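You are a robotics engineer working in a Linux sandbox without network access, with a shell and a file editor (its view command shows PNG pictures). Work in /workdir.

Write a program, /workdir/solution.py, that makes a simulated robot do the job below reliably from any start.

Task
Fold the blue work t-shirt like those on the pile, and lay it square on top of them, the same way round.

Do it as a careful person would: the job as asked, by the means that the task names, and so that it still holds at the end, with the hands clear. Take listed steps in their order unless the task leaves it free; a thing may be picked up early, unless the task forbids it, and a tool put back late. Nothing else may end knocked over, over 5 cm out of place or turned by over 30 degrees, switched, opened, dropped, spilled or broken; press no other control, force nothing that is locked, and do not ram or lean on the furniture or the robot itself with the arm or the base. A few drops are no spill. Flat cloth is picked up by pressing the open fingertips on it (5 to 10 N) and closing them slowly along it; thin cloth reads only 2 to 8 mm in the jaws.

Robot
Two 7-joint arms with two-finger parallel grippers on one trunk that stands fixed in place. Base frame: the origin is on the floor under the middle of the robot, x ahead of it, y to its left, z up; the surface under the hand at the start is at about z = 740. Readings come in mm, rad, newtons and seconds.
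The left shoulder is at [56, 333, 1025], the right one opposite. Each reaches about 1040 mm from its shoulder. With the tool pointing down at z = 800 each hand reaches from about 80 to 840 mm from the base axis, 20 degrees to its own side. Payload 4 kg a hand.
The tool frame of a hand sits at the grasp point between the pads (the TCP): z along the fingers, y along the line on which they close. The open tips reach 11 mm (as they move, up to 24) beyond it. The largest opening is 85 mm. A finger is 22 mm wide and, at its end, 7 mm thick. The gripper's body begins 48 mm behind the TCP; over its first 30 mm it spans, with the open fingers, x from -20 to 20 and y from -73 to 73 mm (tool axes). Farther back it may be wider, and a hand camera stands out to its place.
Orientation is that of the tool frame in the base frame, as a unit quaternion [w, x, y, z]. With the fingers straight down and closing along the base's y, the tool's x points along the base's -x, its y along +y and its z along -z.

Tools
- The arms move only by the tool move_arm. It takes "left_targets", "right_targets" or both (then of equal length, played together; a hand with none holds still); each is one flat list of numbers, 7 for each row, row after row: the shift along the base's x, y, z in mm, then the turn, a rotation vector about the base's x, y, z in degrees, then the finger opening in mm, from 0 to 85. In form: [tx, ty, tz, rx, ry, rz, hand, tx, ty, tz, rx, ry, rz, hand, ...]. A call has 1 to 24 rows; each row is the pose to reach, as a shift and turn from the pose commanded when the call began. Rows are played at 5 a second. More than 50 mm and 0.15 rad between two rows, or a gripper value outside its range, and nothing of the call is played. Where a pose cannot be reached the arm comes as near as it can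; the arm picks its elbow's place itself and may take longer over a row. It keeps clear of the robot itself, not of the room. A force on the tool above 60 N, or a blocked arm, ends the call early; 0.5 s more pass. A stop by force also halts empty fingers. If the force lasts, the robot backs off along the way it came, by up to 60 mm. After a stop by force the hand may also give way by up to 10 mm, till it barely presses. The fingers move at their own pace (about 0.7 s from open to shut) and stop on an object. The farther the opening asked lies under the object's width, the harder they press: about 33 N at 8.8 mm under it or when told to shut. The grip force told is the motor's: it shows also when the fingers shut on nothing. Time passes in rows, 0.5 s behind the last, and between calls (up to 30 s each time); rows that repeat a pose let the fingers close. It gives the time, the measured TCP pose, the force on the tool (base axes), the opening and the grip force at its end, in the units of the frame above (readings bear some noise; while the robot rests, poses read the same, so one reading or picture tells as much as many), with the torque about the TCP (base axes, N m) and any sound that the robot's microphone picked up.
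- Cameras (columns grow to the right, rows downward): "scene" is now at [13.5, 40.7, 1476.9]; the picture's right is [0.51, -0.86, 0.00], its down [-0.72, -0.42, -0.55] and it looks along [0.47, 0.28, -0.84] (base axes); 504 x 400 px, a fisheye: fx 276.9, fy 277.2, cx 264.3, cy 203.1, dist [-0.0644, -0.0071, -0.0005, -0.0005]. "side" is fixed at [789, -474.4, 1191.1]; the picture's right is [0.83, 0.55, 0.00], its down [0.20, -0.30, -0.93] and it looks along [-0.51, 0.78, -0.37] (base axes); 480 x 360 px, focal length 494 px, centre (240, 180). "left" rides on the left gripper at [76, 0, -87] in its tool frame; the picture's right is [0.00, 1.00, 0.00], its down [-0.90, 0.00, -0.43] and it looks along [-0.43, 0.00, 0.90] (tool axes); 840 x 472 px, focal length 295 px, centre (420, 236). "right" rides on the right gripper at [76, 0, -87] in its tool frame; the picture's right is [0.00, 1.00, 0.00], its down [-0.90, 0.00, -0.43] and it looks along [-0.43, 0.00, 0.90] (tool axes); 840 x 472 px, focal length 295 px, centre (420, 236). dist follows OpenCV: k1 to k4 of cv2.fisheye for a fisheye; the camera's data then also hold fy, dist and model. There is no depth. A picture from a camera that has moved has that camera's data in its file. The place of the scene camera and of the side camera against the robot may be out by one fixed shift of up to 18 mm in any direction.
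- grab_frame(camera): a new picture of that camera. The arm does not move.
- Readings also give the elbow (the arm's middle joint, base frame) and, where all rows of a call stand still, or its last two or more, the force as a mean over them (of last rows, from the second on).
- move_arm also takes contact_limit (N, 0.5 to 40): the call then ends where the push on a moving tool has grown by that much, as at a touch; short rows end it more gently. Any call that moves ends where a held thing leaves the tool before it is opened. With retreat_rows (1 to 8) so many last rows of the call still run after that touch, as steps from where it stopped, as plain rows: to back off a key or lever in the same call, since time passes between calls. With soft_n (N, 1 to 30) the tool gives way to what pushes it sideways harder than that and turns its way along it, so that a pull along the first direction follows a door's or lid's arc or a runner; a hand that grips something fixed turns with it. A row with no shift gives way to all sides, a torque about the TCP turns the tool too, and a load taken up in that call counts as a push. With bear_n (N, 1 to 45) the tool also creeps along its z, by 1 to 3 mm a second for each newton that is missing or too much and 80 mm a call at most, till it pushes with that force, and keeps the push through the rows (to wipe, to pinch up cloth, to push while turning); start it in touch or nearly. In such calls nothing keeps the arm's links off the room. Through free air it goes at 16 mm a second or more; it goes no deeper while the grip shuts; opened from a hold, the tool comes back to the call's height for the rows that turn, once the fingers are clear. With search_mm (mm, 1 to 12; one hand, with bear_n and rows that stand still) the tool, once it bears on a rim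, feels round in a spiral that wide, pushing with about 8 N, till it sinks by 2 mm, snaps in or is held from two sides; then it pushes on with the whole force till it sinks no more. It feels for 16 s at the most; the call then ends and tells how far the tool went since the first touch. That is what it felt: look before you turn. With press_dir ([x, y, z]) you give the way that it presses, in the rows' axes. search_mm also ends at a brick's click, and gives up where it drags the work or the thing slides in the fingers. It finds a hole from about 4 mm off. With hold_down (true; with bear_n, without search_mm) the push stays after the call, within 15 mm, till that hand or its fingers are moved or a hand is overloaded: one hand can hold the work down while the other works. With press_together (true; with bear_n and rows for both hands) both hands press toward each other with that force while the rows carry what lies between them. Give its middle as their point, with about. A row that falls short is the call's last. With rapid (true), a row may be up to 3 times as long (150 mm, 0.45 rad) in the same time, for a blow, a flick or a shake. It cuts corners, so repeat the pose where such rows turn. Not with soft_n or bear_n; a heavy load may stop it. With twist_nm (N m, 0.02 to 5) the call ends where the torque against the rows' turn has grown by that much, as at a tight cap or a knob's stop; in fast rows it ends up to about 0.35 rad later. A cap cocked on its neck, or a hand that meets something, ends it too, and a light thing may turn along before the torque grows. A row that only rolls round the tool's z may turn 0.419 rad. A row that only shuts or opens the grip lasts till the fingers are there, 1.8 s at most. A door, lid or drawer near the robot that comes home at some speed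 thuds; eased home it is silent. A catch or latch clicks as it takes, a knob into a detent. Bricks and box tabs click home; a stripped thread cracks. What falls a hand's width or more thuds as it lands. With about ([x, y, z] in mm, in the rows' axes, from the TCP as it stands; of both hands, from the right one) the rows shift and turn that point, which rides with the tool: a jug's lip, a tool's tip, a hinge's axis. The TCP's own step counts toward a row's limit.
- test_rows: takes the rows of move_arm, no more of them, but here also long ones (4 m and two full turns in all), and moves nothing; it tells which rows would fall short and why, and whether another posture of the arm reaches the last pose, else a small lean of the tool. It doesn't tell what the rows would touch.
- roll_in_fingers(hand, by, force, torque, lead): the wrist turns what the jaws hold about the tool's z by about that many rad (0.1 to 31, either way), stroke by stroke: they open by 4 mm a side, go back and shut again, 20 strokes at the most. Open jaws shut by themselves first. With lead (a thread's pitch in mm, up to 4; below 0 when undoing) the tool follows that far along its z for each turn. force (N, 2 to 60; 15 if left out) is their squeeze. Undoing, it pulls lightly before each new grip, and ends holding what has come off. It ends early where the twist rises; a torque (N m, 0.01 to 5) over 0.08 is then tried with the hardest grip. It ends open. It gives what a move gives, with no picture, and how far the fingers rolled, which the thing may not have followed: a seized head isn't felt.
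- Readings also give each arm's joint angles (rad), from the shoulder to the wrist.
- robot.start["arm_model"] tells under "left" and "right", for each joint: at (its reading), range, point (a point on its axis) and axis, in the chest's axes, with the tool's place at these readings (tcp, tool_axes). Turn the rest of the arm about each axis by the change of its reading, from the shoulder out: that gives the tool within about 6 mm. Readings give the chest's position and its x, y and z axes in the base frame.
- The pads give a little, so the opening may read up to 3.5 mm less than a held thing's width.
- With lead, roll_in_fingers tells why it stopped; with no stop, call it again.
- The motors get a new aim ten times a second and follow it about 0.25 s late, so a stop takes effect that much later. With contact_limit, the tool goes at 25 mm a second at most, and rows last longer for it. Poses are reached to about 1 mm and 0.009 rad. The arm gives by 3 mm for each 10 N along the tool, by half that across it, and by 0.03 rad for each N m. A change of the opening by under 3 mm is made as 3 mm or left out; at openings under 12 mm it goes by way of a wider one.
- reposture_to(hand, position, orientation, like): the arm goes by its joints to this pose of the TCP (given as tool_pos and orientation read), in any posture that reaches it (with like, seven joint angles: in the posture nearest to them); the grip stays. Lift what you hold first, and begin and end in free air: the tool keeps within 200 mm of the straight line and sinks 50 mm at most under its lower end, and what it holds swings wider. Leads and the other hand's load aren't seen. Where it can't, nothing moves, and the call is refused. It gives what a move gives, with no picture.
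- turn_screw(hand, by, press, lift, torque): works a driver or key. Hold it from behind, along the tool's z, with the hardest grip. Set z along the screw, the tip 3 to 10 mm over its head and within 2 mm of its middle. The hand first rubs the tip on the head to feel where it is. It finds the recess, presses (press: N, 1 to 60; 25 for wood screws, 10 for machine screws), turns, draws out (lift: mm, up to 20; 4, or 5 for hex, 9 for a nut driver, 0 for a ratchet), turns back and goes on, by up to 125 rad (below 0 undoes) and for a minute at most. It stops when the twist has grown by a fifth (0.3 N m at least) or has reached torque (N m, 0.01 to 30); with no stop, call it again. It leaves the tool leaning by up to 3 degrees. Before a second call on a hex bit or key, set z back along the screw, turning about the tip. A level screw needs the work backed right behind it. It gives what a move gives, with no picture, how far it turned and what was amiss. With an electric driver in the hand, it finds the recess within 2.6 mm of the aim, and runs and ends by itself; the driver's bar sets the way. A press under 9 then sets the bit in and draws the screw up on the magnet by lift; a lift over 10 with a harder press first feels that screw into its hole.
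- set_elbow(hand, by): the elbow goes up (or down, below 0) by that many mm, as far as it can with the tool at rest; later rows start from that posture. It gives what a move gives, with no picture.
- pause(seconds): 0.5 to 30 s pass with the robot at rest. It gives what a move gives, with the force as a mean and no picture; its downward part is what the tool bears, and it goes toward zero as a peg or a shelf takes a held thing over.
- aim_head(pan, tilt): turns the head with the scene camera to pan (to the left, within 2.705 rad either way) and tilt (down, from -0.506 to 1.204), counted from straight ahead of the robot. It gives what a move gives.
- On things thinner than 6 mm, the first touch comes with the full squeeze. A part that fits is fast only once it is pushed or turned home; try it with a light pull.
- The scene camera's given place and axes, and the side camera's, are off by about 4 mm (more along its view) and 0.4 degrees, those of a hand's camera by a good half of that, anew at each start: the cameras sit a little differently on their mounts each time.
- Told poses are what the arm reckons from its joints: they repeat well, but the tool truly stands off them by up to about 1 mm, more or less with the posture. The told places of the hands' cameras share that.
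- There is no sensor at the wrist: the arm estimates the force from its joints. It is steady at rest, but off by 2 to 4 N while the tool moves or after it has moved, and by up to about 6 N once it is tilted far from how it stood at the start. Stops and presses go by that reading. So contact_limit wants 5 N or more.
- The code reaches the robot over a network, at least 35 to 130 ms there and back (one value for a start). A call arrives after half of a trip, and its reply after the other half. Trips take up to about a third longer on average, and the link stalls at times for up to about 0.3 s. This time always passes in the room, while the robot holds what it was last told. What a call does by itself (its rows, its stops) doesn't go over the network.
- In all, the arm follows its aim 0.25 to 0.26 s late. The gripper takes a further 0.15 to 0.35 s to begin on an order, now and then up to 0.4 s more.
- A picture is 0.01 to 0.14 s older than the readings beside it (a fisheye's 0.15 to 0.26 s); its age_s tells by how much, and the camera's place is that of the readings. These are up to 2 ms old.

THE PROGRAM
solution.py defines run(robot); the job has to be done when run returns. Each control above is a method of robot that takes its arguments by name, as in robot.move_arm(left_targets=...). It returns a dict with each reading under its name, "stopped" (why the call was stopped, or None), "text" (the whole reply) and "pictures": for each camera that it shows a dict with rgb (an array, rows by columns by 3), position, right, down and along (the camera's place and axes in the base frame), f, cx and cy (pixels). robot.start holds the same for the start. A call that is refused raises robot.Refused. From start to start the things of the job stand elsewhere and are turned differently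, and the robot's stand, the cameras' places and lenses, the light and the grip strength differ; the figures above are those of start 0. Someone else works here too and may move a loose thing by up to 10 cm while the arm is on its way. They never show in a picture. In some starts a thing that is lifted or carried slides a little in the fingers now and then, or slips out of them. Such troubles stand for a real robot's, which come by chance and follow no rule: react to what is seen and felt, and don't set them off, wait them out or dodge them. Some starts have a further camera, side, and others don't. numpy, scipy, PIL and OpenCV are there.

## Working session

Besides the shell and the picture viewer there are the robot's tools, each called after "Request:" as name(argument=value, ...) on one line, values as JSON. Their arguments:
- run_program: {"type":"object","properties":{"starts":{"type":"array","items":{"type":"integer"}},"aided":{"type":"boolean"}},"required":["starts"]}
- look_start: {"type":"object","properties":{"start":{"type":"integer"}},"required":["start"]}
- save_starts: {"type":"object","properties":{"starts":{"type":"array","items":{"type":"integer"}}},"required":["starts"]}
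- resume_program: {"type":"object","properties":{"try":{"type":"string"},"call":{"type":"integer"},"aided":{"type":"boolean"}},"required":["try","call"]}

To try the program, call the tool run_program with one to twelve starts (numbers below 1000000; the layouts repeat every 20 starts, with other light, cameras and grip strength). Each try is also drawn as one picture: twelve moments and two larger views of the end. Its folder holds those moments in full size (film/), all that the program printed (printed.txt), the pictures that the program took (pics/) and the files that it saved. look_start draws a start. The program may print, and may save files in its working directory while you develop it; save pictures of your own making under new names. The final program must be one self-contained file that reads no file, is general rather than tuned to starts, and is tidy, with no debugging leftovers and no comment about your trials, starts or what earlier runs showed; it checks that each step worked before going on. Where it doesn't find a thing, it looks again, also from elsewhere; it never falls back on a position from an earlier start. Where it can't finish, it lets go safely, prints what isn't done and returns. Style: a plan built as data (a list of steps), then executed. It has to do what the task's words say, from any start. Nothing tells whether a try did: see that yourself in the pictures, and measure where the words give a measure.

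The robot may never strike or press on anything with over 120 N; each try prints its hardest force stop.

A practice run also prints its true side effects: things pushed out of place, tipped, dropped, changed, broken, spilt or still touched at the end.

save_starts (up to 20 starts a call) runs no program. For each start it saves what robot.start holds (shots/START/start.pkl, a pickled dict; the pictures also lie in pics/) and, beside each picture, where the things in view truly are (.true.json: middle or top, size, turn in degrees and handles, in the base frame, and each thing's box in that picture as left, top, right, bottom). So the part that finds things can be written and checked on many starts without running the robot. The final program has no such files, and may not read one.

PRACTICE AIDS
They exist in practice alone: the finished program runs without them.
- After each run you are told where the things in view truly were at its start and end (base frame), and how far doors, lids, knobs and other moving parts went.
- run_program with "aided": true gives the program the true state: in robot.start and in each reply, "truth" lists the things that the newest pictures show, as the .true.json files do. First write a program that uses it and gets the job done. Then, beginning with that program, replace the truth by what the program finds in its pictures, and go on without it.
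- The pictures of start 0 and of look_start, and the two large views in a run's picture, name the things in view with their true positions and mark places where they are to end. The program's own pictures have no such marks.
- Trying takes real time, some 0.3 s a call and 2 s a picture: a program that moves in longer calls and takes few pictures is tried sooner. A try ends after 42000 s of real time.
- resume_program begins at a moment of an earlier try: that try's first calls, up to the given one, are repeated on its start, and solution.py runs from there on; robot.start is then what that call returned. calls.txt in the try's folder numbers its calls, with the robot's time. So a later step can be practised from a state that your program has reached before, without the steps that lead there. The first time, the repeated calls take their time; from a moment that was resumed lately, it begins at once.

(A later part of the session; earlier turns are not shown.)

```bash
cd /workdir && cat src/c_steps.py
```

```text
# ------------------------------------------------------------------ handwork

DOWN = [0, 0, -1]
Grip = namedtuple("Grip", "place yaw")


class Job:
    """What is known of the table, and the moves that the steps are made of."""

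    def __init__(self, robot):
        self.arms = Arms(robot)
        self.table = NOMINAL_TABLE
        self.open_x = 500.0         # hands move sideways only nearer than this
        self.near = self.far = self.left = self.right = self.middle = self.room = None
        self.pile = self.pile_home = self.pile_top = None
        self.view = self.shirt = None
        self.heading = 0.0          # from the shirt's hem or fold toward its collar

    def way_out(self, hand):
        x, y, z = self.arms.tip(hand)
        ways = [Way(np.array([x, y, max(z, self.table + 120)]))]
        return ways + [Way(np.array([self.open_x, y, max(z, self.table + 220)]))] * int(x > self.open_x)

    def way_in(self, hand, place, yaw, opening):
        ways = self.way_out(hand)
        if np.linalg.norm(self.arms.tip(hand)[:2] - place) < 200:
            ways = ways[:1]
        elif place[0] > self.open_x:
            ways.append(Way(np.array([self.open_x, place[1], self.table + 220]), yaw, opening))
        return ways + [Way(lifted(place, self.table + 120), yaw, opening)]

    def take_pictures(self, y):
        """Two pictures from high over the table, of its near and of its far half."""
        arms, pictures = self.arms, []
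        ends = {"left": parked("left"), "right": looking(y, 10)}
        arms.move({hand: self.way_out(hand) + [end] for hand, end in ends.items()})
        for hand, end in ends.items():
            if arms.is_wound_up(hand):
                arms.unwind(hand, end)
        pictures.append(arms.picture("right"))
        arms.move({"right": looking(y, 28)})
        return pictures + [arms.picture("right")]

    def see_shirt(self):
        for y in self.middle + np.array([-60, -260, 140]):
            view = TopView(self.take_pictures(y), self.table + 5)
            frame, length, width = self.pile
            corners = frame.at(np.array([-1, -1, 1, 1]) * (length / 2 + 12) + 6,
                               np.array([-1, 1, 1, -1]) * (width / 2 + 10))
            found = blobs(view.cloth & ~view.hidden_by(corners, self.pile_top), 15000)
            if found:
                self.view, self.shirt = view, Shape(found[0])
                return self.shirt
        raise Trouble("the shirt is not to be seen")

    def see_pile(self, frame, top):
        """The outline of the pile around a rough frame."""
        for y in frame.origin[1] + np.array([0, 80]):
            view = TopView(self.take_pictures(y), top - 10)
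            for mask in blobs(view.cloth, 50000):
                if mask[cell_of(frame.origin)]:
                    self.view = view
                    return Shape(mask).box(frame)
        raise Trouble("the pile is not to be seen")

    def is_unmoved(self, hand, place):
        """Whether the hand's camera sees the cloth around a place as it was at the last look."""
        before, now = self.view.cloth, TopView([self.arms.picture(hand)], self.view.level)
        around = (np.linalg.norm(GRID - place, axis=-1) < 55) & now.seen & ~(grown(before, 14) & grown(~before, 14))
        return (before != now.cloth)[around].sum() <= 0.3 * around.sum()

    def set_down(self, grips, opening, freedom=45, level=None, check=True):
        """Brings the open fingertips down on places till they touch."""
        arms, level = self.arms, level or self.table
        poses = {hand: level_pose(hand, lifted(grip.place, level), grip.yaw, freedom) if freedom else (None, grip.yaw)
                 for hand, grip in grips.items()}
        arms.move({hand: self.way_in(hand, grip.place, poses[hand][1], opening) for hand, grip in grips.items()})
        if check and not all(self.is_unmoved(hand, grip.place) for hand, grip in grips.items()):
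            raise Trouble("the shirt has been moved")
        arms.move({hand: Way(lifted(grip.place, level + 22), pose=poses[hand][0]) for hand, grip in grips.items()})
        for hand in grips:
            if not arms.touch_down(hand, self.table - 30):
                raise Trouble("the %s hand found nothing under it" % hand)

    def feel_height(self, place, about):
        self.set_down({"right": Grip(place, 0)}, 36, level=about, check=False)
        self.arms.set_fingers(["right"], 36, bear_n=5, press_dir=DOWN)
        return self.arms.tip("right")[2]

    def pinch(self, grips, opening=36, freedom=45, level=None):
        """Presses the open fingertips on the cloth and closes them along it."""
        arms = self.arms
        for attempt in range(3):
            self.set_down(grips, opening, freedom, level, check=attempt == 0)
            arms.set_fingers(grips, 0, bear_n=6, press_dir=DOWN)
            stalled = [hand for hand in grips if arms.squeeze(hand) < 15]
            if stalled:
                arms.set_fingers(stalled, 12)
                arms.set_fingers(stalled, 0)
            empty = [hand for hand in grips if arms.width(hand) < 1.2]
            arms.holding |= set(grips) - set(empty)
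            if not empty:
                return
            arms.set_fingers(empty, opening)
            grips = {hand: Grip(grip.place + 9 * unit(self.shirt.centre - grip.place), grip.yaw)
                     for hand, grip in grips.items() if hand in empty}
        raise Trouble("the cloth did not come into the fingers")

    def release(self, hands, opening=34):
        self.arms.set_fingers(hands, opening)
        self.arms.move({hand: self.arms.raised(hand, 90) for hand in hands})

    def carry(self, path, half, yaws=None, **options):
        """Moves both hands, side by side and half apart from its middle, along (frame, z) pairs."""
        self.arms.move({hand: [Way(lifted(frame.at(0, SIDE[hand] * half), z), yaws and frame.angle + yaws[hand])
                               for frame, z in path] for hand in HANDS}, **options)

    def fold_over(self, targets, height=20):
        """Takes what the hands hold over in an arch to the targets, and lets go."""
        ways = {}
        for hand, target in targets.items():
            start, end = self.arms.tip(hand), lifted(target, self.table + height)
            rise = np.array([0, 0, 8 + 0.38 * np.linalg.norm(end - start)])
            ways[hand] = [Way(start + share * (end - start) + up * rise)
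                          for share, up in ((0.1, 0.32), (0.5, 1), (0.88, 0.36), (1, 0))]
        self.arms.move(ways, step=28)
        self.release(targets)

    def slide(self, grips, start, end, opening):
        """Presses the fingertips on the cloth and slides it from one frame to another."""
        arms = self.arms
        self.set_down(grips, opening, freedom=0, level=self.table + 6)
        frames = [start.part_way(end, share) for share in np.linspace(0, 1, 7)[1:]]
        arms.move({hand: [Way(lifted(frame.at(*start.local(grip.place)), arms.tip(hand)[2]),
                              grip.yaw + frame.angle - start.angle) for frame in frames]
                   for hand, grip in grips.items()}, step=25, bear_n=5, press_dir=DOWN)
        arms.move({hand: arms.raised(hand, 90) for hand in grips})

    def push_pile(self, shift):
        """Pushes the pile that far to its left (or right) with the sides of the open fingers."""
        arms, side = self.arms, np.sign(shift)
        frame, _, width = self.pile

        def beside(v):
            tip = lifted(frame.at(0, v), self.table - 2)
            return Way(tip, frame.angle - 90, 85, level_pose("right", tip, frame.angle - 90, 0)[0])
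        start = -side * (width / 2 + 20)
        overhang = -side * beside(start).pose.apply([0, 0, 1])[:2] @ frame.v
        entry = beside(start - side * 50 * max(overhang, 0))
        arms.move({"right": self.way_in("right", entry.tip[:2], entry.yaw, 85)
                   + [entry._replace(tip=lifted(entry.tip, self.pile_top + 20))]})
        arms.touch_down("right", self.table - 2)
        if arms.tip("right")[2] > self.table + 8:
            raise Trouble("the fingers did not get down beside the pile")
        arms.move({"right": beside(shift - side * (width / 2 + 11))}, step=14)
        back = lifted(-side * 10 * frame.v, 0)
        arms.move({"right": [arms.shifted("right", back), Way(arms.tip("right") + back + [0, 0, 110])]})
        self.pile = self.see_pile(frame.moved(0, shift), self.pile_top)

    def let_go(self):
        """Lays down what is still held, over the free table, and takes the hands away."""
        arms, held = self.arms, sorted(self.arms.holding)
        arms.holding.clear()
        if held:
            places = {hand: (self.near + 250, self.middle + SIDE[hand] * 130 * (len(held) - 1)) for hand in held}
            arms.move({hand: [Way(lifted(place, max(arms.tip(hand)[2], self.table + 80))),
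                              Way(lifted(place, self.table + 60))] for hand, place in places.items()})
        arms.set_fingers(HANDS, 40)
        arms.move({hand: self.way_out(hand) for hand in HANDS})


# --------------------------------------------------------------------- steps

HANG = 635.0                # from the grips at the hem to the tips of the collar
LONGEST_LAY = 655.0
CORNER_HALF = 130.0
SLEEVE_U = -150.0


def survey(job):
    """Finds the pile by its print, feels the heights, and maps the free table."""
    arms = job.arms
    ahead = (arms.tip("left")[1] + arms.tip("right")[1]) / 2
    arms.unwind("left", parked("left"))
    arms.unwind("right", looking(ahead, 10))
    for y in ahead + np.array([0, -400, 400]):
        view = TopView(job.take_pictures(y), job.table + 30)
        logos = blobs(grown(view.logo, 10), 4000)
        if logos:
            break
    else:
        raise Trouble("the pile is not to be seen")
    rough = Frame(GRID[logos[0]].mean(axis=0), 0)
    job.pile_top = job.feel_height(rough.origin, job.table + 80)
    job.pile = job.pile_home = job.see_pile(rough, job.pile_top)
    frame, length, width = job.pile
    if not (300 < length < 440 and 220 < width < 340):
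        raise Trouble("the pile's outline is not clear")
    job.right = frame.at(np.array([-length / 2, length / 2]), width / 2 + 8)[:, 1].max()
    job.middle = job.right + 330
    heap = job.see_shirt()
    top, rows = Shape(job.view.surface_around(heap.mask)), np.arange(-60, 61, 10.0)
    job.room = top.depth
    job.near, job.far = (heap.centre[0] + way * np.median(top.reach(Frame(heap.centre, 0).at(0, rows), [way, 0]))
                         for way in (-1, 1))
    job.left = job.middle + np.median(top.reach(Frame((job.near, job.middle), 0).at(np.arange(50, 250, 10.0)), [0, 1]))
    job.middle, job.open_x = (job.left + job.right) / 2, job.near + 400
    bare = Shape(top.mask & ~heap.mask & (GRID[..., 0] < job.open_x))
    job.table = job.feel_height(bare.points[np.argmax(bare.depth[bare.mask])], job.table + 10)
    job.see_shirt()


def open_hem(shirt):
    """The grips at the two corners of the hem, if it lies spread toward the robot."""
    left, right = shirt.corners(0)
    frame, width = Frame((left + right) / 2, heading(left - right) - 90), np.linalg.norm(left - right)
    edge = shirt.reach(frame.at(90, np.linspace(-0.4, 0.4, 15) * width), -frame.u) - 90
    if 385 < width < 490 and np.abs(edge).max() < 35 and abs(frame.angle) < 30:
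        return shirt.corners(0, 18)
    return None


def open_by_sleeves(job):
    """Lifts the heap by its two loose ends and draws it out, so that the hem comes to lie in front."""
    heap = job.shirt
    if open_hem(heap):
        return
    angle = heading(np.subtract(*heap.corners(0))) - 90
    job.pinch({"left": Grip(heap.farthest(angle + 150, 17), 0), "right": Grip(heap.farthest(angle - 125, 11), 0)}, 40)
    paths = {"left": [(100, 268, 438), (70, 348, 548), (70, 348, 468), (300, 278, 268), (380, 208, 138), (380, 208, 28)],
             "right": [(100, -152, 438), (70, -222, 508), (70, -222, 428), (300, -252, 238), (390, -252, 158),
                       (390, -252, 88)]}
    origin = np.array([job.near, job.middle, job.table])
    job.arms.move({hand: [job.arms.raised(hand, 180)] + [Way(origin + point) for point in path]
                   for hand, path in paths.items()})
    job.release(HANDS, 40)
    if not open_hem(job.see_shirt()):
        raise Trouble("the hem does not lie open")


def landing(job):
    """Where the collar can come down: as far out as the arms reach and the things around allow."""
    u, v = np.array([(0, 270), (-130, 285), (-240, 265), (-290, 235), (-420, 230)], float).T
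    best, best_worth = None, 0
    for x in np.arange(min(job.near + LONGEST_LAY, job.far - 20), job.near + 400, -10):
        for y in job.middle + np.arange(-160, 41, 5):
            frame = Frame((x, y), heading((HANG, min(y - job.right - 255, 0))))
            gap = job.room[cell_of(frame.at(np.r_[u, u], np.r_[v, -v]))].min()
            reached = all(distance(hand, frame.at(0, SIDE[hand] * 200)) < 950 for hand in HANDS)
            worth = x + 2 * min(gap, 35) - 0.01 * abs(y - job.middle)
            if reached and gap > 0 and worth > best_worth:
                best, best_worth = frame, worth
    if best is None:
        raise Trouble("there is no room to lay out the shirt")
    return best


def body(job):
    """The frame of the laid-out shirt, from the middle of its collar, and its length."""
    collar = job.shirt.collar(0)
    if collar is None:
        raise Trouble("the collar does not lie open", back_to=lay_face_down)
    hem = np.mean(job.shirt.corners(0), axis=0)
    return Frame(collar, heading(collar - hem)), np.linalg.norm(collar - hem)


def lay_face_down(job):
    """Lifts the shirt by its hem and lays it toward the robot, collar first."""
    corners = open_hem(job.shirt)
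    if not corners:
        raise Trouble("the hem does not lie open", back_to=open_by_sleeves)
    job.pinch({hand: Grip(corner, -50 * SIDE[hand]) for hand, corner in zip(HANDS, corners)})
    half = np.clip(np.linalg.norm(np.subtract(*corners)) / 2, 195, 206)
    start, land = Frame(np.mean(corners, axis=0), heading(np.subtract(*corners)) - 90), landing(job)
    job.carry([(start.part_way(land, share), job.table + z) for share, z in ((0.28, 240), (0.7, 575), (1, HANG + 50))],
              half, rest=5)
    end = (max(job.near + 30, NEAREST_X) - land.origin[0]) / land.u[0]
    pleat = (HANG + end) / 2
    path = [(-5, HANG + 12), (end + 100, 115), (end, 15)]
    if pleat > 15:
        path[1:2] = [(-305 - pleat, HANG - 290 - pleat), (-305, HANG - 290 - 2 * pleat)]
    job.carry([(land.moved(u), job.table + z) for u, z in path], half, step=38)
    job.release(HANDS)
    shirt = job.see_shirt()
    body(job)
    if (job.view.logo & shirt.mask).sum() * CELL ** 2 > 1000:
        raise Trouble("the shirt lies face up")


def fold_in(job, frame, grips, half):
    """Pinches both sides at once and folds them in, one after the other, at half from the middle."""
    job.pinch(grips)
    for hand, grip in grips.items():
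        u, v = frame.local(grip.place)
        job.fold_over({hand: frame.at(u, np.sign(v) * (2 * half + 13) - v)})
        job.arms.move({hand: Way(job.arms.tip(hand) + lifted(SIDE[hand] * 150 * frame.v, 40))})


def fold_sleeves(job):
    frame, _ = body(job)
    grips = {}
    for hand in HANDS:
        places = GRID[(job.shirt.depth > 22) & (job.room > 60)]
        u, v = frame.local(places).T
        grips[hand] = Grip(places[np.argmax(SIDE[hand] * v - (u - SLEEVE_U) ** 2 / 150)], -20 * SIDE[hand])
    fold_in(job, frame, grips, job.pile.width / 2 + 2)
    job.see_shirt()


def stretch_out(job):
    """Slides the shoulders away till the body lies straight."""
    frame, length = body(job)
    by = min(HANG + 25 - length, job.far - 15 - frame.origin[0])
    if by < 35:
        return
    hand = min(HANDS, key=lambda hand: distance(hand, frame.at(by - 70)))
    job.slide({hand: Grip(frame.at(-70), bearing(hand, frame.at(by - 70)))}, frame, frame.moved(by), 85)
    job.see_shirt()


def fold_corners(job):
    frame, _ = body(job)
    corners = job.shirt.corners(frame.angle, 20)
    fold_in(job, frame, {hand: Grip(corner, -20 * SIDE[hand]) for hand, corner in zip(HANDS, corners)}, CORNER_HALF)
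    job.see_shirt()


def straighten_sides(job):
    """Draws in the sides where they still bulge."""
    for _ in range(3):
        frame, length = body(job)
        along = np.arange(35 - length, -70, 5.0)
        wanted = np.interp(along, [-length, -job.pile.length], [job.pile.width / 2 - 4, job.pile.width / 2 + 2])
        grips, targets = {}, {}
        for hand in HANDS:
            edge = ndimage.uniform_filter1d(job.shirt.reach(frame.at(along), SIDE[hand] * frame.v), 5)
            excess = edge - wanted
            worst = np.argmax(ndimage.gaussian_filter1d(excess, 4))
            if excess[worst] > 12:
                grips[hand] = Grip(frame.at(along[worst], SIDE[hand] * (edge[worst] - 22)), -20 * SIDE[hand])
                targets[hand] = grips[hand].place - SIDE[hand] * (2 * excess[worst] + 10) * frame.v
        if not grips:
            return
        job.pinch(grips)
        for hand in grips:
            job.fold_over({hand: targets[hand]})
            job.arms.move({hand: Way(job.arms.tip(hand) + lifted(SIDE[hand] * 120 * frame.v, 40))})
        job.see_shirt()


def fold_in_half(job):
    """Draws the hem taut toward the robot and folds it up below the collar."""
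    frame, length = body(job)
    corners = job.shirt.corners(frame.angle, 22)
    job.pinch({hand: Grip(corner, frame.angle - 90) for hand, corner in zip(HANDS, corners)}, freedom=15)
    held = frame.local(np.array(corners))
    drag = np.clip(min(corner[0] for corner in corners) - NEAREST_X, 0, 100)
    frame = frame.moved(-drag)
    job.arms.move({hand: Way(lifted(frame.at(*place), job.table + 14)) for hand, place in zip(HANDS, held)}, step=28)
    fold = job.pile.length + 5
    job.fold_over({hand: frame.at(-2 * fold - u - 17, v) for hand, (u, v) in zip(HANDS, held)}, height=30)
    job.heading = frame.angle
    job.see_shirt()


def pack(job):
    return job.shirt.box(Frame(job.shirt.centre, job.heading))


def pile_shift(job):
    """How far the pile has to come to the left for both hands to reach over its far end."""
    frame, length, width = job.pile
    return next(shift for shift in np.arange(0, 600, 10.0)
                if distance("left", frame.at(length / 2 + 25, shift + width / 2 - 28)) < 1005)


def turn_collar_right(job):
    """Turns the folded shirt on the table, so that its fold lies to the left."""
    frame, length, _ = pack(job)
    y = min(job.right + max(245, pile_shift(job) + length / 2 + 30), job.left - length / 2 - 25)
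    goal = Frame((job.near + 245, y), -90)
    job.slide({"left": Grip(frame.at(-115, 90), frame.angle + 45), "right": Grip(frame.at(95, -90), frame.angle + 45)},
              frame, goal, 40)
    job.heading = goal.angle
    job.see_shirt()


def bring_pile_near(job):
    shift = pile_shift(job)
    if shift > 0:
        job.push_pile(shift + 10)
        job.see_shirt()


def lay_on_pile(job):
    """Lifts the folded shirt by its fold and lays it on the pile, collar first and face up."""
    frame, length, width = pack(job)
    inset, half = 16, width / 2 - 28
    start = frame.moved(inset - length / 2, turn=180)
    job.pinch({hand: Grip(start.at(0, SIDE[hand] * half), start.angle - 90) for hand in HANDS}, 46, 15, job.table + 10)
    hang, yaws = length - inset, dict.fromkeys(HANDS, -90)
    end = job.pile.frame.moved(inset - length / 2)
    high = job.pile_top + hang + 30
    over = end.moved(hang + 20)
    swing = [(start.moved(-160).part_way(over.moved(-40), share), high) for share in np.linspace(0, 1, 6)]
    job.carry([(start.moved(-15), job.table + 90), (start.moved(-110), job.table + 260), *swing, (over, high - 12)],
              half, yaws, step=38, rest=4)
    job.carry([(over.moved(-3), high - 34), (end.moved(60), job.pile_top + 72), (end, job.pile_top + 15)],
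              half, yaws, step=35)
    job.release(HANDS, 40)
    job.pile_top += 20
    job.pile = job.see_pile(job.pile.frame, job.pile_top)


def put_pile_back(job):
    for _ in range(2):
        off = job.pile.frame.local(job.pile_home.frame.origin)[1]
        if abs(off) > 25:
            job.push_pile(off)


PLAN = [
    ("find the pile, the shirt and the free table", survey),
    ("open the shirt by its sleeves", open_by_sleeves),
    ("lay it out face down", lay_face_down),
    ("fold in the sleeves", fold_sleeves),
    ("stretch it out", stretch_out),
    ("fold in the corners of the hem", fold_corners),
    ("straighten the sides", straighten_sides),
    ("fold it in half", fold_in_half),
    ("turn it on the table", turn_collar_right),
    ("bring the pile within reach", bring_pile_near),
    ("lay the shirt on the pile", lay_on_pile),
    ("put the pile back in its place", put_pile_back),
]


def run(robot):
    job, setbacks, index, upset = Job(robot), Counter(), 0, False
    steps = [step for _, step in PLAN]
    while index < len(PLAN):
        name, step = PLAN[index]
        print("step:", name)
        try:
            if upset and index > 0:
                job.see_shirt()
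            step(job)
            index, upset = index + 1, False
        except (Trouble, robot.Refused) as trouble:
            print("trouble:", trouble)
            setbacks[name] += 1
            job.let_go()
            if setbacks[name] > 1 or sum(setbacks.values()) > 2:
                print("not done:", "; ".join(name for name, _ in PLAN[index:]))
                return
            index, upset = steps.index(getattr(trouble, "back_to", None) or step), True
    print("done")
```

```bash
cd /workdir && cat src/a_base.py src/b_vision.py src/dev_tail.py src/variants.py; grep -h real runs/018*/*/printed.txt 2>/dev/null | tail; ls runs/018* | head
```

```text
"""Fold the crumpled t-shirt like those on the pile and lay it on top of them.

The shirt is opened by its sleeves, laid out face down by its hem, folded in at
the sides and in half, turned on the table, and carried by its fold to the pile,
where it comes down face up.

Places are those of the fingertips in the base frame, in mm. Angles are in degrees.
"""
from collections import Counter, namedtuple

import cv2
import numpy as np
from scipy import ndimage
from scipy.spatial.transform import Rotation

HANDS = ("left", "right")
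SIDE = {"left": 1, "right": -1}

# The robot.
SHOULDER = {"left": np.array([60.0, 330, 1025]), "right": np.array([60.0, -330, 1025])}
UPPER_ARM, FOREARM, HAND = 421.0, 314.0, 332.0
TIP = 22.0                  # from the TCP to the ends of nearly shut fingers
NEAREST_X = 230.0           # a low hand comes no closer to the trunk than this
EASY_POSTURE = [0, 0.4, 0, 1.4, 0, 1.3, 0]
TOOL_DOWN = Rotation.from_quat([1, 0, 0, 0])
NOMINAL_TABLE = 740.0


class Trouble(Exception):
    """A step did not work. If back_to names an earlier step, the work goes on from there."""

    def __init__(self, why, back_to=None):
        super().__init__(why)
        self.back_to = back_to


class Slipped(Trouble):
    """The cloth left a hand that was to hold it."""


# ------------------------------------------------------------------ geometry

def unit(vector):
    return np.asarray(vector, float) / np.linalg.norm(vector)


def heading(vector):
    return np.degrees(np.arctan2(vector[1], vector[0]))


def toward(angle):
    return np.array([np.cos(np.radians(angle)), np.sin(np.radians(angle))])


def wrapped(angle):
    return (angle + 180) % 360 - 180


def lifted(place, z):
    return np.array([place[0], place[1], z], float)


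class Frame:
    """A place and a heading on the table: u runs along the heading, v to its left."""

    def __init__(self, origin, angle):
        self.origin, self.angle = np.array(origin[:2], float), angle
        self.u, self.v = toward(angle), toward(angle + 90)

    def at(self, u, v=0.0):
        return self.origin + np.multiply.outer(u, self.u) + np.multiply.outer(v, self.v)

    def local(self, points):
        return (np.asarray(points)[..., :2] - self.origin) @ np.c_[self.u, self.v]

    def moved(self, u, v=0.0, turn=0.0):
        return Frame(self.at(u, v), self.angle + turn)

    def part_way(self, other, share):
        return Frame(self.origin + share * (other.origin - self.origin), self.angle + share * (other.angle - self.angle))


def bearing(hand, place):
    return heading(np.asarray(place)[:2] - SHOULDER[hand][:2])


def distance(hand, place):
    return np.linalg.norm(np.asarray(place)[:2] - SHOULDER[hand][:2])


def needed_lean(hand, tip):
    """The least lean of the tool, away from the shoulder, that lets the arm reach the tip."""
    lean = np.radians(np.arange(-40, 100, 0.25))
    out = distance(hand, tip) - HAND * np.sin(lean)
    up = tip[2] - SHOULDER[hand][2] + HAND * np.cos(lean)
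    span = np.hypot(out, up)
    opening = np.arccos(np.clip((span ** 2 + FOREARM ** 2 - UPPER_ARM ** 2) / (2 * span * FOREARM), -1, 1))
    wrist_bend = np.arctan2(up, out) - opening - lean + np.pi / 2
    cost = (0.05 * np.abs(np.degrees(lean)) + np.maximum(span - 700, 0) + np.maximum(300 - span, 0)
            + 300 * np.maximum(np.abs(wrist_bend) - 1.8, 0))
    return np.degrees(lean[np.argmin(cost)])


def leaning(direction, lean):
    """The turn that swings a hanging tool's tip toward a heading."""
    return Rotation.from_rotvec(np.radians(lean) * lifted(toward(direction - 90), 0))


def natural_pose(hand, tip, yaw):
    """Fingers down, the camera toward yaw, leaning only as far as the reach asks."""
    return leaning(bearing(hand, tip), needed_lean(hand, tip)) * pitched(yaw, 0)


def pitched(yaw, pitch):
    return Rotation.from_euler("ZY", [yaw, -pitch], degrees=True) * TOOL_DOWN


def level_pose(hand, tip, yaw, freedom):
    """A pose with both fingertips at one height that reaches the tip, and its yaw."""
    yaws, pitches = np.meshgrid(yaw + np.arange(-freedom, freedom + 1, 3.0), np.arange(-60, 61, 1.0))
    a, p = np.radians(yaws), np.radians(pitches)
    axis = np.stack([np.sin(p) * np.cos(a), np.sin(p) * np.sin(a), -np.cos(p)], -1)
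    span = np.linalg.norm(tip - HAND * axis - SHOULDER[hand], axis=-1)
    cost = (np.abs(pitches) + np.maximum(np.abs(pitches) - 25, 0) + 0.4 * np.abs(yaws - yaw)
            + 10 * np.maximum(span - 712, 0) + 10 * np.maximum(280 - span, 0))
    best = np.argmin(cost)
    return pitched(yaws.flat[best], pitches.flat[best]), yaws.flat[best]


# -------------------------------------------------------------------- motion

# A waypoint; what is left out stays. Without a pose the tool takes its natural one.
Way = namedtuple("Way", "tip yaw opening pose", defaults=(None,) * 4)


class Arms:
    """Moves the fingertips through waypoints and keeps track of what they hold."""

    def __init__(self, robot):
        self.robot, self.reading = robot, robot.start
        self.at = {}
        self.holding = set()
        for hand in HANDS:
            tip, pose = self.measured(hand)
            self.at[hand] = Way(tip, heading(pose.apply([1, 0, 0])), min(85.0, self.width(hand)), pose)

    def measured(self, hand):
        w, x, y, z = self.reading[hand + "_orientation"]
        pose = Rotation.from_quat([x, y, z, w])
        return np.array(self.reading[hand + "_tool_pos"], float) + pose.apply([0, 0, TIP]), pose

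    def width(self, hand):
        return self.reading[hand + "_grip_width"]

    def squeeze(self, hand):
        return self.reading[hand + "_finger_force"]

    def tip(self, hand):
        return self.at[hand].tip

    def shifted(self, hand, shift):
        return Way(self.tip(hand) + shift, pose=self.at[hand].pose)

    def raised(self, hand, by):
        return Way(self.tip(hand) + [0, 0, by])

    def _take_measured(self, hand):
        tip, pose = self.measured(hand)
        self.at[hand] = self.at[hand]._replace(tip=tip, pose=pose)

    @staticmethod
    def _leg(hand, start, way):
        """The way from one waypoint to the next, as a function of the share that is done."""
        tip, yaw, opening = (old if new is None else new for old, new in zip(start[:3], way[:3]))
        first = (start.pose * natural_pose(hand, start.tip, start.yaw).inv()).as_rotvec()
        last = np.zeros(3) if way.pose is None else (way.pose * natural_pose(hand, tip, yaw).inv()).as_rotvec()

        def at(share):
            now = [old + share * (new - old) for old, new in zip(start[:3], (np.asarray(tip, float), yaw, opening))]
            extra = Rotation.from_rotvec((1 - share) * first + share * last)
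            return Way(*now, extra * natural_pose(hand, now[0], now[1]))
        return at

    def _rows(self, ways, step):
        """Cuts the hands' ways into rows of equal number, none longer than step."""
        rows = {hand: [self.at[hand]] for hand in ways}
        shares = np.linspace(0, 1, 25)
        for i in range(max(map(len, ways.values()))):
            legs = {hand: self._leg(hand, rows[hand][-1], way[min(i, len(way) - 1)]) for hand, way in ways.items()}
            effort = np.full(len(shares) - 1, 1e-6)
            for leg in legs.values():
                points = [leg(share) for share in shares]
                poses = Rotation.concatenate([point.pose for point in points])
                tcps = np.array([point.tip for point in points]) - poses.apply([0, 0, TIP])
                effort = np.max([effort, (poses[1:] * poses[:-1].inv()).magnitude() / 0.13,
                                 np.linalg.norm(np.diff(tcps, axis=0), axis=1) / step], axis=0)
            done = np.r_[0, np.cumsum(effort)]
            count = max(1, int(np.ceil(done[-1] - 1e-3)))
            for share in np.interp(np.arange(1, count + 1) / count * done[-1], done, shares):
                for hand, leg in legs.items():
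                    rows[hand].append(leg(share))
        return {hand: way[1:] for hand, way in rows.items()}

    def _play(self, rows, **options):
        for hand, ways in rows.items():
            now = self.at[hand]
            origin = now.tip - now.pose.apply([0, 0, TIP])
            numbers = [np.r_[way.tip - way.pose.apply([0, 0, TIP]) - origin,
                             (way.pose * now.pose.inv()).as_rotvec(degrees=True),
                             np.clip(way.opening, 0, 85)] for way in ways]
            options[hand + "_targets"] = np.round(numbers, 3).ravel().tolist()
        self.reading = self.robot.move_arm(**options)
        stopped, missed = self.reading["stopped"], 0.0
        for hand, ways in rows.items():
            self.at[hand] = ways[-1]
            off = np.linalg.norm(self.measured(hand)[0] - ways[-1].tip)
            if stopped or "bear_n" in options or off > 12:
                self._take_measured(hand)
            missed = max(missed, off)
        lost = {hand for hand in self.holding if self.width(hand) < 0.4}
        if lost:
            self.holding -= lost
            raise Slipped("the cloth slipped from the %s hand" % " and the ".join(sorted(lost)))
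        if "contact_limit" not in options and (stopped or missed > 40):
            raise Trouble("an arm did not get through (%s)" % (stopped or "%.0f mm short" % missed))
        return bool(stopped)

    def move(self, ways, step=45.0, rest=0, **options):
        """Plays the hands' waypoints together. Tells whether a touch ended the move."""
        rows = self._rows({hand: way if isinstance(way, list) else [way] for hand, way in ways.items()}, step)
        rows = {hand: way + way[-1:] * rest for hand, way in rows.items()}
        return any(self._play({hand: way[i:i + 24] for hand, way in rows.items()}, **options)
                   for i in range(0, max(map(len, rows.values())), 24))

    def set_fingers(self, hands, opening, **options):
        if opening > 0:
            self.holding -= set(hands)
        self._play({hand: [self.at[hand]._replace(opening=opening)] for hand in hands}, **options)

    def touch_down(self, hand, lowest):
        """Lowers the hand till it touches. Tells whether it did."""
        return self.move({hand: self.shifted(hand, [0, 0, lowest - self.tip(hand)[2]])}, step=10, contact_limit=5)

    def unwind(self, hand, way):
        """Brings an empty hand to a waypoint by its joints, into an easy posture."""
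        pose = natural_pose(hand, way.tip, way.yaw) if way.pose is None else way.pose
        x, y, z, w = pose.as_quat().tolist()
        self.reading = self.robot.reposture_to(hand=hand, position=(way.tip - pose.apply([0, 0, TIP])).tolist(),
                                               orientation=[w, x, y, z], like=EASY_POSTURE)
        self.at[hand] = self.at[hand]._replace(yaw=way.yaw)
        self._take_measured(hand)

    def is_wound_up(self, hand):
        joints = self.reading[hand + "_joint angles"]
        return max(abs(joints[0]), abs(joints[2]), abs(joints[4])) > 2 or joints[1] < -0.6

    def picture(self, camera):
        return self.robot.grab_frame(camera=camera)["pictures"][camera]


def parked(hand):
    return Way(lifted(SHOULDER[hand][:2] + 430 * toward(40 * SIDE[hand]), 1100), 0)


def looking(y, pitch):
    """The right hand high over the table, with its camera facing down."""
    pose = pitched(0, pitch)
    wrist = SHOULDER["right"] + [260, np.clip(y - SHOULDER["right"][1], -400, 400), 505]
    return Way(wrist + pose.apply([0, 0, HAND]), 0, 85, pose)




# -------------------------------------------------------------------- vision

CELL = 2.0
GRID = np.stack(np.meshgrid(np.arange(100, 1100, CELL), np.arange(-1200, 1000, CELL), indexing="ij"), -1)
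LAST_FREE_ROW = 280         # below this row of a hand's picture come its fingers


def cell_of(points):
    cells = np.round((np.asarray(points)[..., :2] - GRID[0, 0]) / CELL).astype(int)
    return tuple(np.moveaxis(np.clip(cells, 0, np.array(GRID.shape[:2]) - 1), -1, 0))


def filled(polygon):
    mask = np.zeros(GRID.shape[:2], np.uint8)
    return cv2.fillPoly(mask, [np.int32(np.stack(cell_of(polygon)[::-1], -1))], 1) > 0


def grown(mask, by):
    return ndimage.distance_transform_edt(~mask) * CELL <= by


def blobs(mask, least_area):
    """The connected parts of a mask, the largest first."""
    labels, _ = ndimage.label(mask)
    areas = np.bincount(labels.ravel())[1:] * CELL ** 2
    return [labels == i + 1 for i in np.argsort(-areas) if areas[i] >= least_area]


class TopView:
    """Pictures laid flat on one level and joined into a map."""

    def __init__(self, pictures, level):
        self.eyes = np.array([picture["position"] for picture in pictures], float)
        self.level = level
        self.rgb = np.zeros(GRID.shape[:2] + (3,), np.float32)
        best = np.zeros(GRID.shape[:2])
        for picture in pictures:
            rays = np.dstack([GRID, np.full(best.shape, level)]) - picture["position"]
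            depth = np.maximum(rays @ picture["along"], 1)
            column = picture["cx"] + picture["f"] * (rays @ picture["right"]) / depth
            row = picture["cy"] + picture["f"] * (rays @ picture["down"]) / depth
            rgb = np.float32(picture["rgb"])
            margin = np.min([column, rgb.shape[1] - 1 - column, row, LAST_FREE_ROW - row], axis=0)
            better = margin > best
            self.rgb[better] = cv2.remap(rgb, np.float32(column), np.float32(row), cv2.INTER_LINEAR)[better]
            best = np.maximum(best, margin)
        self.seen = best > 0
        red, green, blue = np.moveaxis(self.rgb, -1, 0)
        self.warmth = (red - blue) / (red + blue + 20)
        dye = ndimage.binary_opening((self.warmth < -0.12) & (blue > green))
        self.cloth = ndimage.binary_fill_holes(dye)
        self.logo = self.cloth & ~dye & (green > 1.5 * np.median(green[dye] if dye.any() else 0))

    def hidden_by(self, corners, top):
        """What a block with these corners, standing on the map's level, covers in it."""
        tops = [eye[:2] + (corners - eye[:2]) * (eye[2] - self.level) / (eye[2] - top) for eye in self.eyes]
        return filled(cv2.convexHull(np.float32(np.vstack([corners, *tops])))[:, 0])

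    def surface_around(self, mask):
        """The stretch of bare top, of one colour, that a thing lies on, with the thing."""
        ring = grown(mask, 40) & ~grown(self.cloth, 10) & self.seen
        hue = self.rgb[..., 0] / (self.rgb[..., 1] + 10)
        alike = self.seen
        for colour, spread in ((self.warmth, 0.07), (hue, 0.12)):
            alike = alike & (np.abs(colour - np.median(colour[ring])) < spread)
        top = blobs(ndimage.binary_opening(alike | grown(mask, 20), iterations=3), 0)[0]
        return ~np.any(blobs(~top, 2500), axis=0)


Box = namedtuple("Box", "frame length width")


class Shape:
    """A piece of cloth as seen from above."""

    def __init__(self, mask):
        self.mask, self.points = mask, GRID[mask]
        self.centre = self.points.mean(axis=0)
        self.depth = ndimage.distance_transform_edt(mask) * CELL

    def farthest(self, angle, inset=0.0):
        """The point farthest along a heading of those that lie at least inset inside."""
        points = GRID[self.depth > inset]
        along = points @ toward(angle)
        return points[along > along.max() - CELL].mean(axis=0)

    def reach(self, origins, direction):
        """How far the cloth goes on from each origin in a direction."""
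        inside = self.mask[cell_of(np.asarray(origins)[..., None, :] + np.outer(np.arange(800), direction))]
        return np.argmin(inside, axis=-1).astype(float)

    def corners(self, angle, inset=0.0):
        """The left and the right corner, as seen along a heading, of the end that lies the other way."""
        for _ in range(2):
            left, right = self.farthest(angle + 135), self.farthest(angle - 135)
            angle = heading(left - right) - 90
        return self.farthest(angle + 135, inset), self.farthest(angle - 135, inset)

    def collar(self, angle):
        """The middle between the two tips of the collar at the end toward a heading, or None."""
        hull = cv2.approxPolyDP(cv2.convexHull(np.float32(self.points)), 3, True)[:, 0]
        gap = ndimage.distance_transform_edt(~self.mask) * CELL
        found = [(a + b) / 2 for a, b in zip(hull, np.roll(hull, -1, axis=0))
                 if 125 < np.linalg.norm(b - a) < 195 and abs(wrapped(heading(b - a) - 90 - angle)) < 25
                 and gap[cell_of((a + b) / 2)] >= 6]
        return max(found, key=lambda point: point @ toward(angle), default=None)

    def box(self, frame):
        """The rectangle of a folded shirt around a rough frame; it takes in the collar's tips."""
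        along = np.arange(-100, 101, 10.0)
        for _ in range(3):
            left, right = (self.reach(frame.at(along), side * frame.v) for side in (1, -1))
            front, back = (self.reach(frame.at(0, along), side * frame.u) for side in (1, -1))
            slope = np.mean([np.median(edge[10:] - edge[:-10]) for edge in (left, -right, back)]) / 100
            front, back, left, right = front.max(), np.median(back), np.median(left), np.median(right)
            frame = Frame(frame.at((front - back) / 2, (left - right) / 2), frame.angle + np.degrees(slope))
        return Box(frame, front + back, left + right)

# ======================= development only =======================
import time as _time, traceback as _tb
_LOG = open("log.txt", "w")
def print(*a):
    _LOG.write(" ".join(str(np.round(x, 1).tolist() if isinstance(x, (np.ndarray, float, np.floating)) else x) for x in a) + "\n"); _LOG.flush()
class _Spy:
    def __init__(s, robot):
        s._r, s.start, s.Refused, s._n, s._t = robot, robot.start, robot.Refused, 0, _time.time()
    def __getattr__(s, name):
        def call(**kw):
            import sys
            f, names = sys._getframe(1), []
            while f and len(names) < 2:
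                if f.f_code.co_name not in ("_play", "move", "<genexpr>", "call", "picture", "set_fingers", "<dictcomp>"): names.append(f.f_code.co_name)
                f = f.f_back
            r = getattr(s._r, name)(**kw); s._n += 1
            if name == "grab_frame":
                for t in r.get("truth", []) or []:
                    if "work" in t["name"] and r["pictures"][kw["camera"]]["along"][0] > 0 and r["pictures"][kw["camera"]]["position"][2] > 1300:
                        print("     truth", {k: np.round(v).astype(int).tolist() for k, v in t.items() if k in ("centre", "size", "own_corners", "neck", "top_z", "yaw")}, "pic", s._n)
                return r
            out = f"{s._n} [{names[1] if len(names) > 1 else ''}.{names[0]}] real {_time.time() - s._t:.0f} t {r['t']:.1f} " + ("TOUCH" if "changed by" in (r["stopped"] or "") else (r["stopped"] or "")[:80])
            for h in HANDS:
                if h + "_targets" in kw or kw.get("hand") == h:
                    w, x, y, z = r[h + "_orientation"]; R = Rotation.from_quat([x, y, z, w])
                    out += f" | {h[0]} {np.round(np.array(r[h + '_tool_pos']) + R.apply([0, 0, TIP])).astype(int).tolist()} lean {np.degrees(np.arccos(min(1, -R.apply([0, 0, 1])[2]))):.0f} F {r[h + '_wrist_force']} w {r[h + '_grip_width']} g {r[h + '_finger_force']}"
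                    j = r[h + "_joint angles"]
                    if max(abs(j[0]), abs(j[2]), abs(j[4]), abs(j[6]) - 0.8) > 2 or j[1] < -0.5: out += f" J {np.round(j, 1).tolist()}"
            extra = [l for l in r["text"].split("\n") if "short" in l or "sound" in l or "microphone" in l or "could not" in l]
            print(out, *(extra or ()))
            if names[0] == "carry" and kw["left_targets"][-7:] == kw["left_targets"][-14:-7]: s._r.grab_frame(camera="scene"); s._n += 1
            return r
        return call
_STARTS = {(437,323):0,(451,-90):1,(513,179):2,(500,211):3,(415,198,1083):4,(439,135):5,(454,-66,1117):6,(454,-74):7,(478,258):8,(490,235):9,(376,-14):10,(472,269):11,(415,198,1080):12,(481,253):13,(516,171):14,(542,-33):15,(442,127):16,(474,266):17,(453,-78):18,(454,-67,1094):19}
_run = run
def run(robot):
    p = robot.start["left_tool_pos"]
    k = _STARTS[min(_STARTS, key=lambda q: sum(abs(a - b) for a, b in zip(q, p)))]
    globals().update(VARIANTS.get(k, {}))
    print("layout", k, VARIANTS.get(k))
    try:
        _run(_Spy(robot))
    except Exception:
        print(_tb.format_exc())
VARIANTS = {12: dict(LONGEST_LAY=485), 2: dict(LONGEST_LAY=485)}
runs/018_start40:
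calls.txt
film
film.png
log.txt
pics
printed.txt
solution.py

runs/018_start41:
```

```bash
cd /workdir && python3 dev/looks.py 018 5 380 44 42 && cat dev/looks.py
```

```text
# usage: looks.py RUN cols width start[:from[:to]]...   mosaics of each look, in the T frame
exec(open('/workdir/dev/vt.py').read())
def looks(run,k):
    fs=[f for f in sorted(glob.glob(f'/workdir/runs/{run}_start{k}/pics/*_right.json')) if '/000_' not in f]
    fs=[f for f in fs if json.load(open(f))['position'][2]>1290]
    return [(fs[i].split('/')[-1][:3],[geo.load(f[:-5]+'.png') for f in fs[i:i+2]]) for i in range(0,len(fs)-1,2)]
if __name__=='__main__':
    run,n,w=sys.argv[1],int(sys.argv[2]),int(sys.argv[3]); ims=[];lab=[]
    for a in sys.argv[4:]:
        a=[int(x) for x in a.split(':')]; k=a[0]; dx,dy=OFF[k%20]
        for name,P in looks(run,k)[(a[1] if len(a)>1 else 4):(a[2] if len(a)>2 else None)]:
            pile=P[0]['position'][1]-dy<-100 and OFF[k%20][1]>-560 and abs(P[0]['position'][1]-70)>5
            y=P[0]['position'][1]-dy if pile else 85
            v=TopView(P,790 if pile else 745); c=Canvas(v.rgb,250+dx,1010+dx,y-400+dy,y+400+dy,1.0,0.7)
            ims.append(geo.grid(c.im[:,:,::-1],250,1010,y-400,y+400,1.0)); lab.append(f'{k}:{name}')
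    mont(ims,'/workdir/v/m.png',n,w,lab)
```

View /workdir/v/m.png

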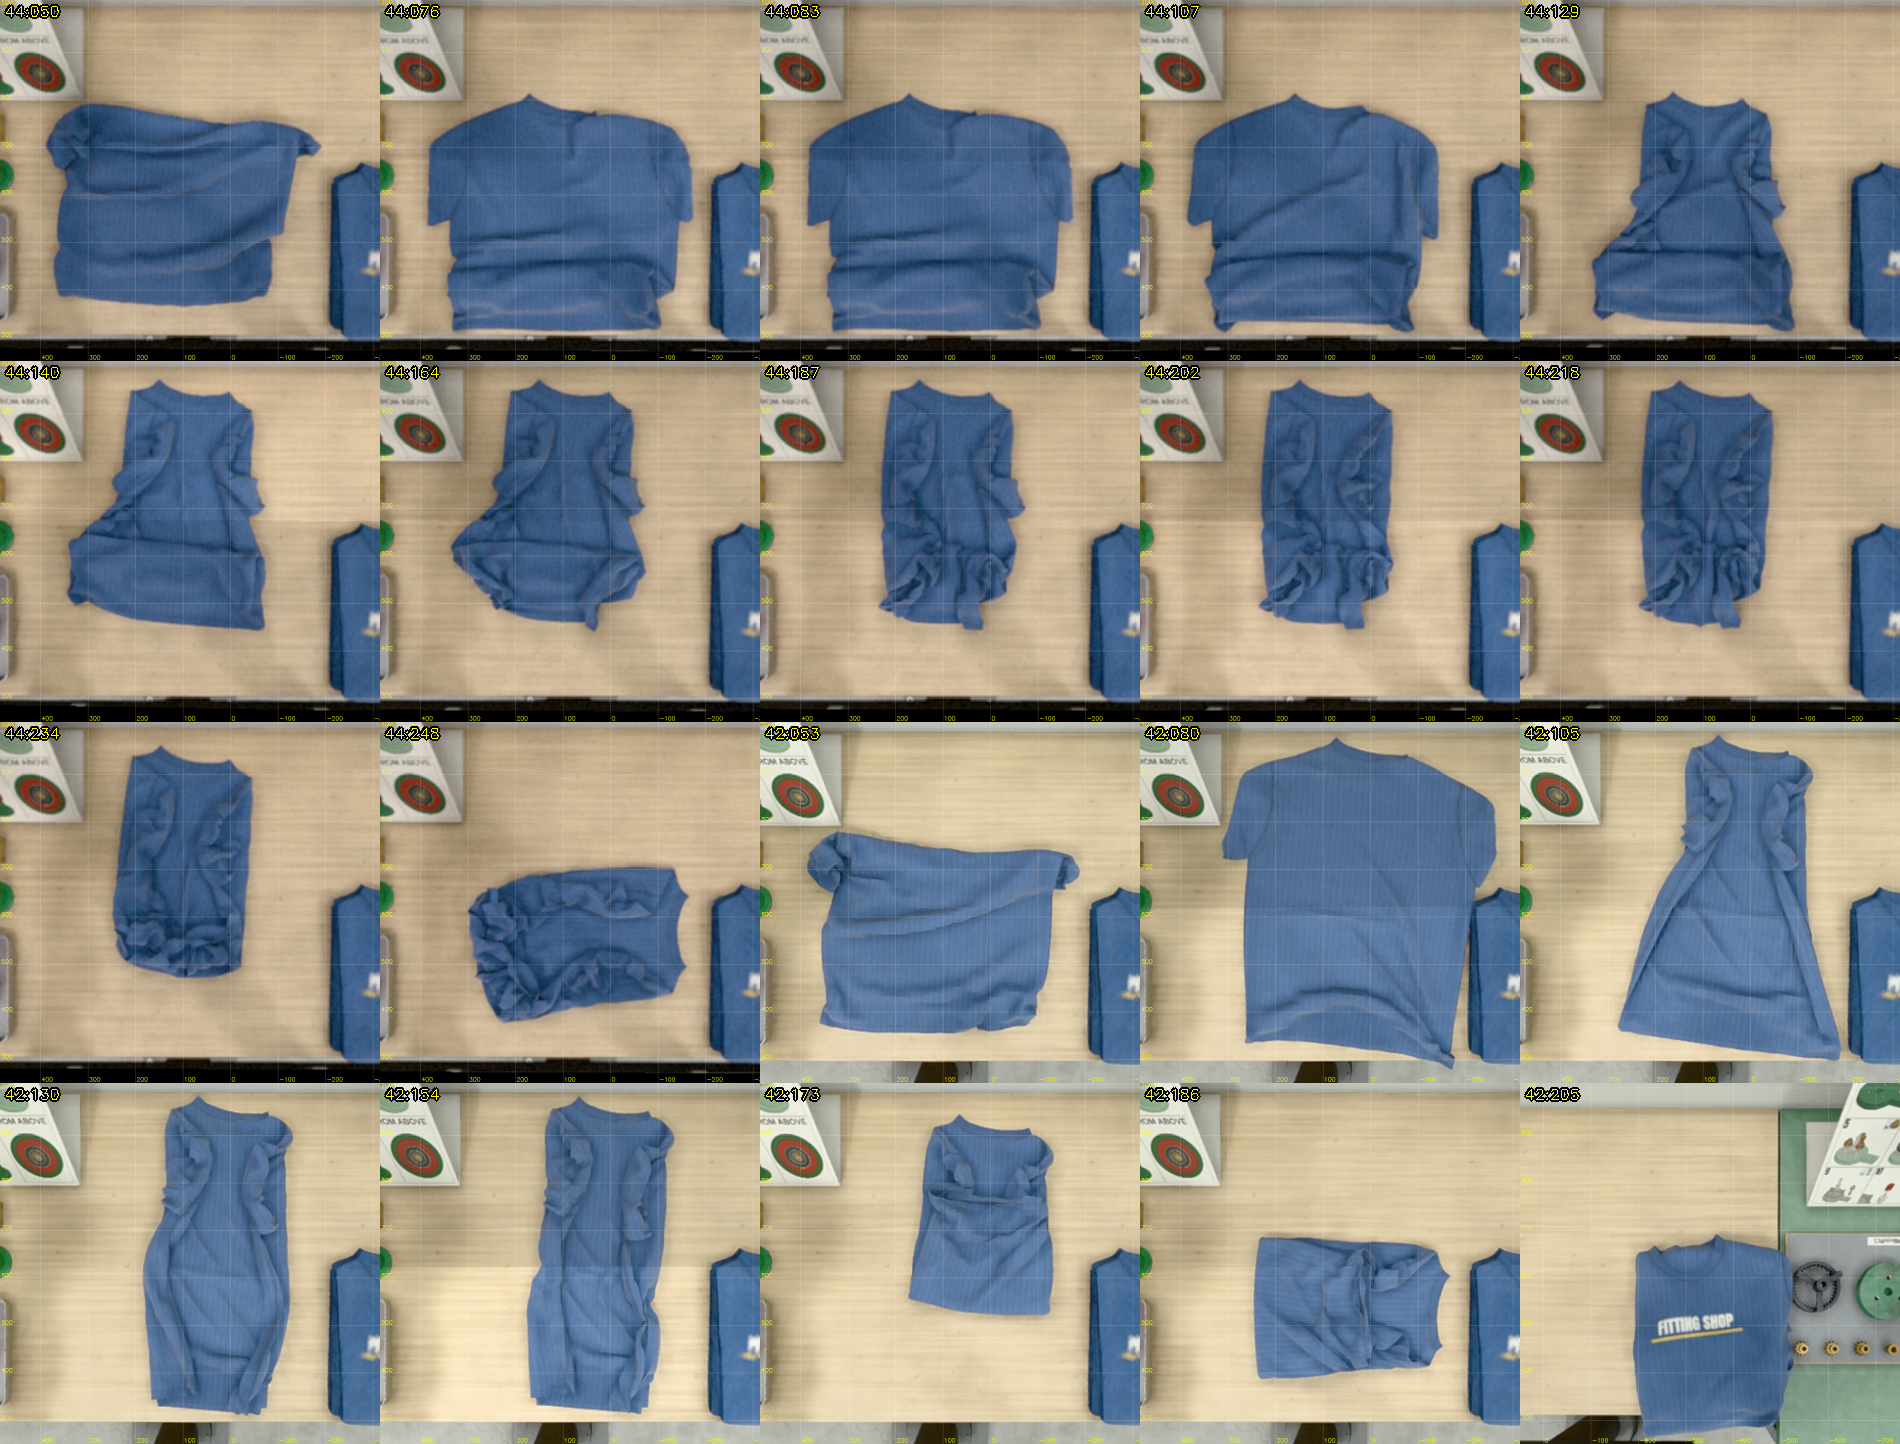

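```bash
cd /workdir && for k in 40 41 42 44 52 59; do grep -o "real [0-9]* t [0-9.]*" runs/018_start$k/log.txt | tail -1; done; cat runs/018_start42/printed.txt | tail -20; ls runs/018_start42/film
```

```text
real 4928 t 168.3
real 5085 t 221.4
real 8748 t 354.6
real 9142 t 422.6
real 3013 t 130.2
real 2602 t 126.6
00_0s.png
01_23s.png
02_48s.png
03_72s.png
04_96s.png
05_118s.png
06_141s.png
07_169s.png
08_216s.png
09_254s.png
10_318s.png
11_355s.png
```

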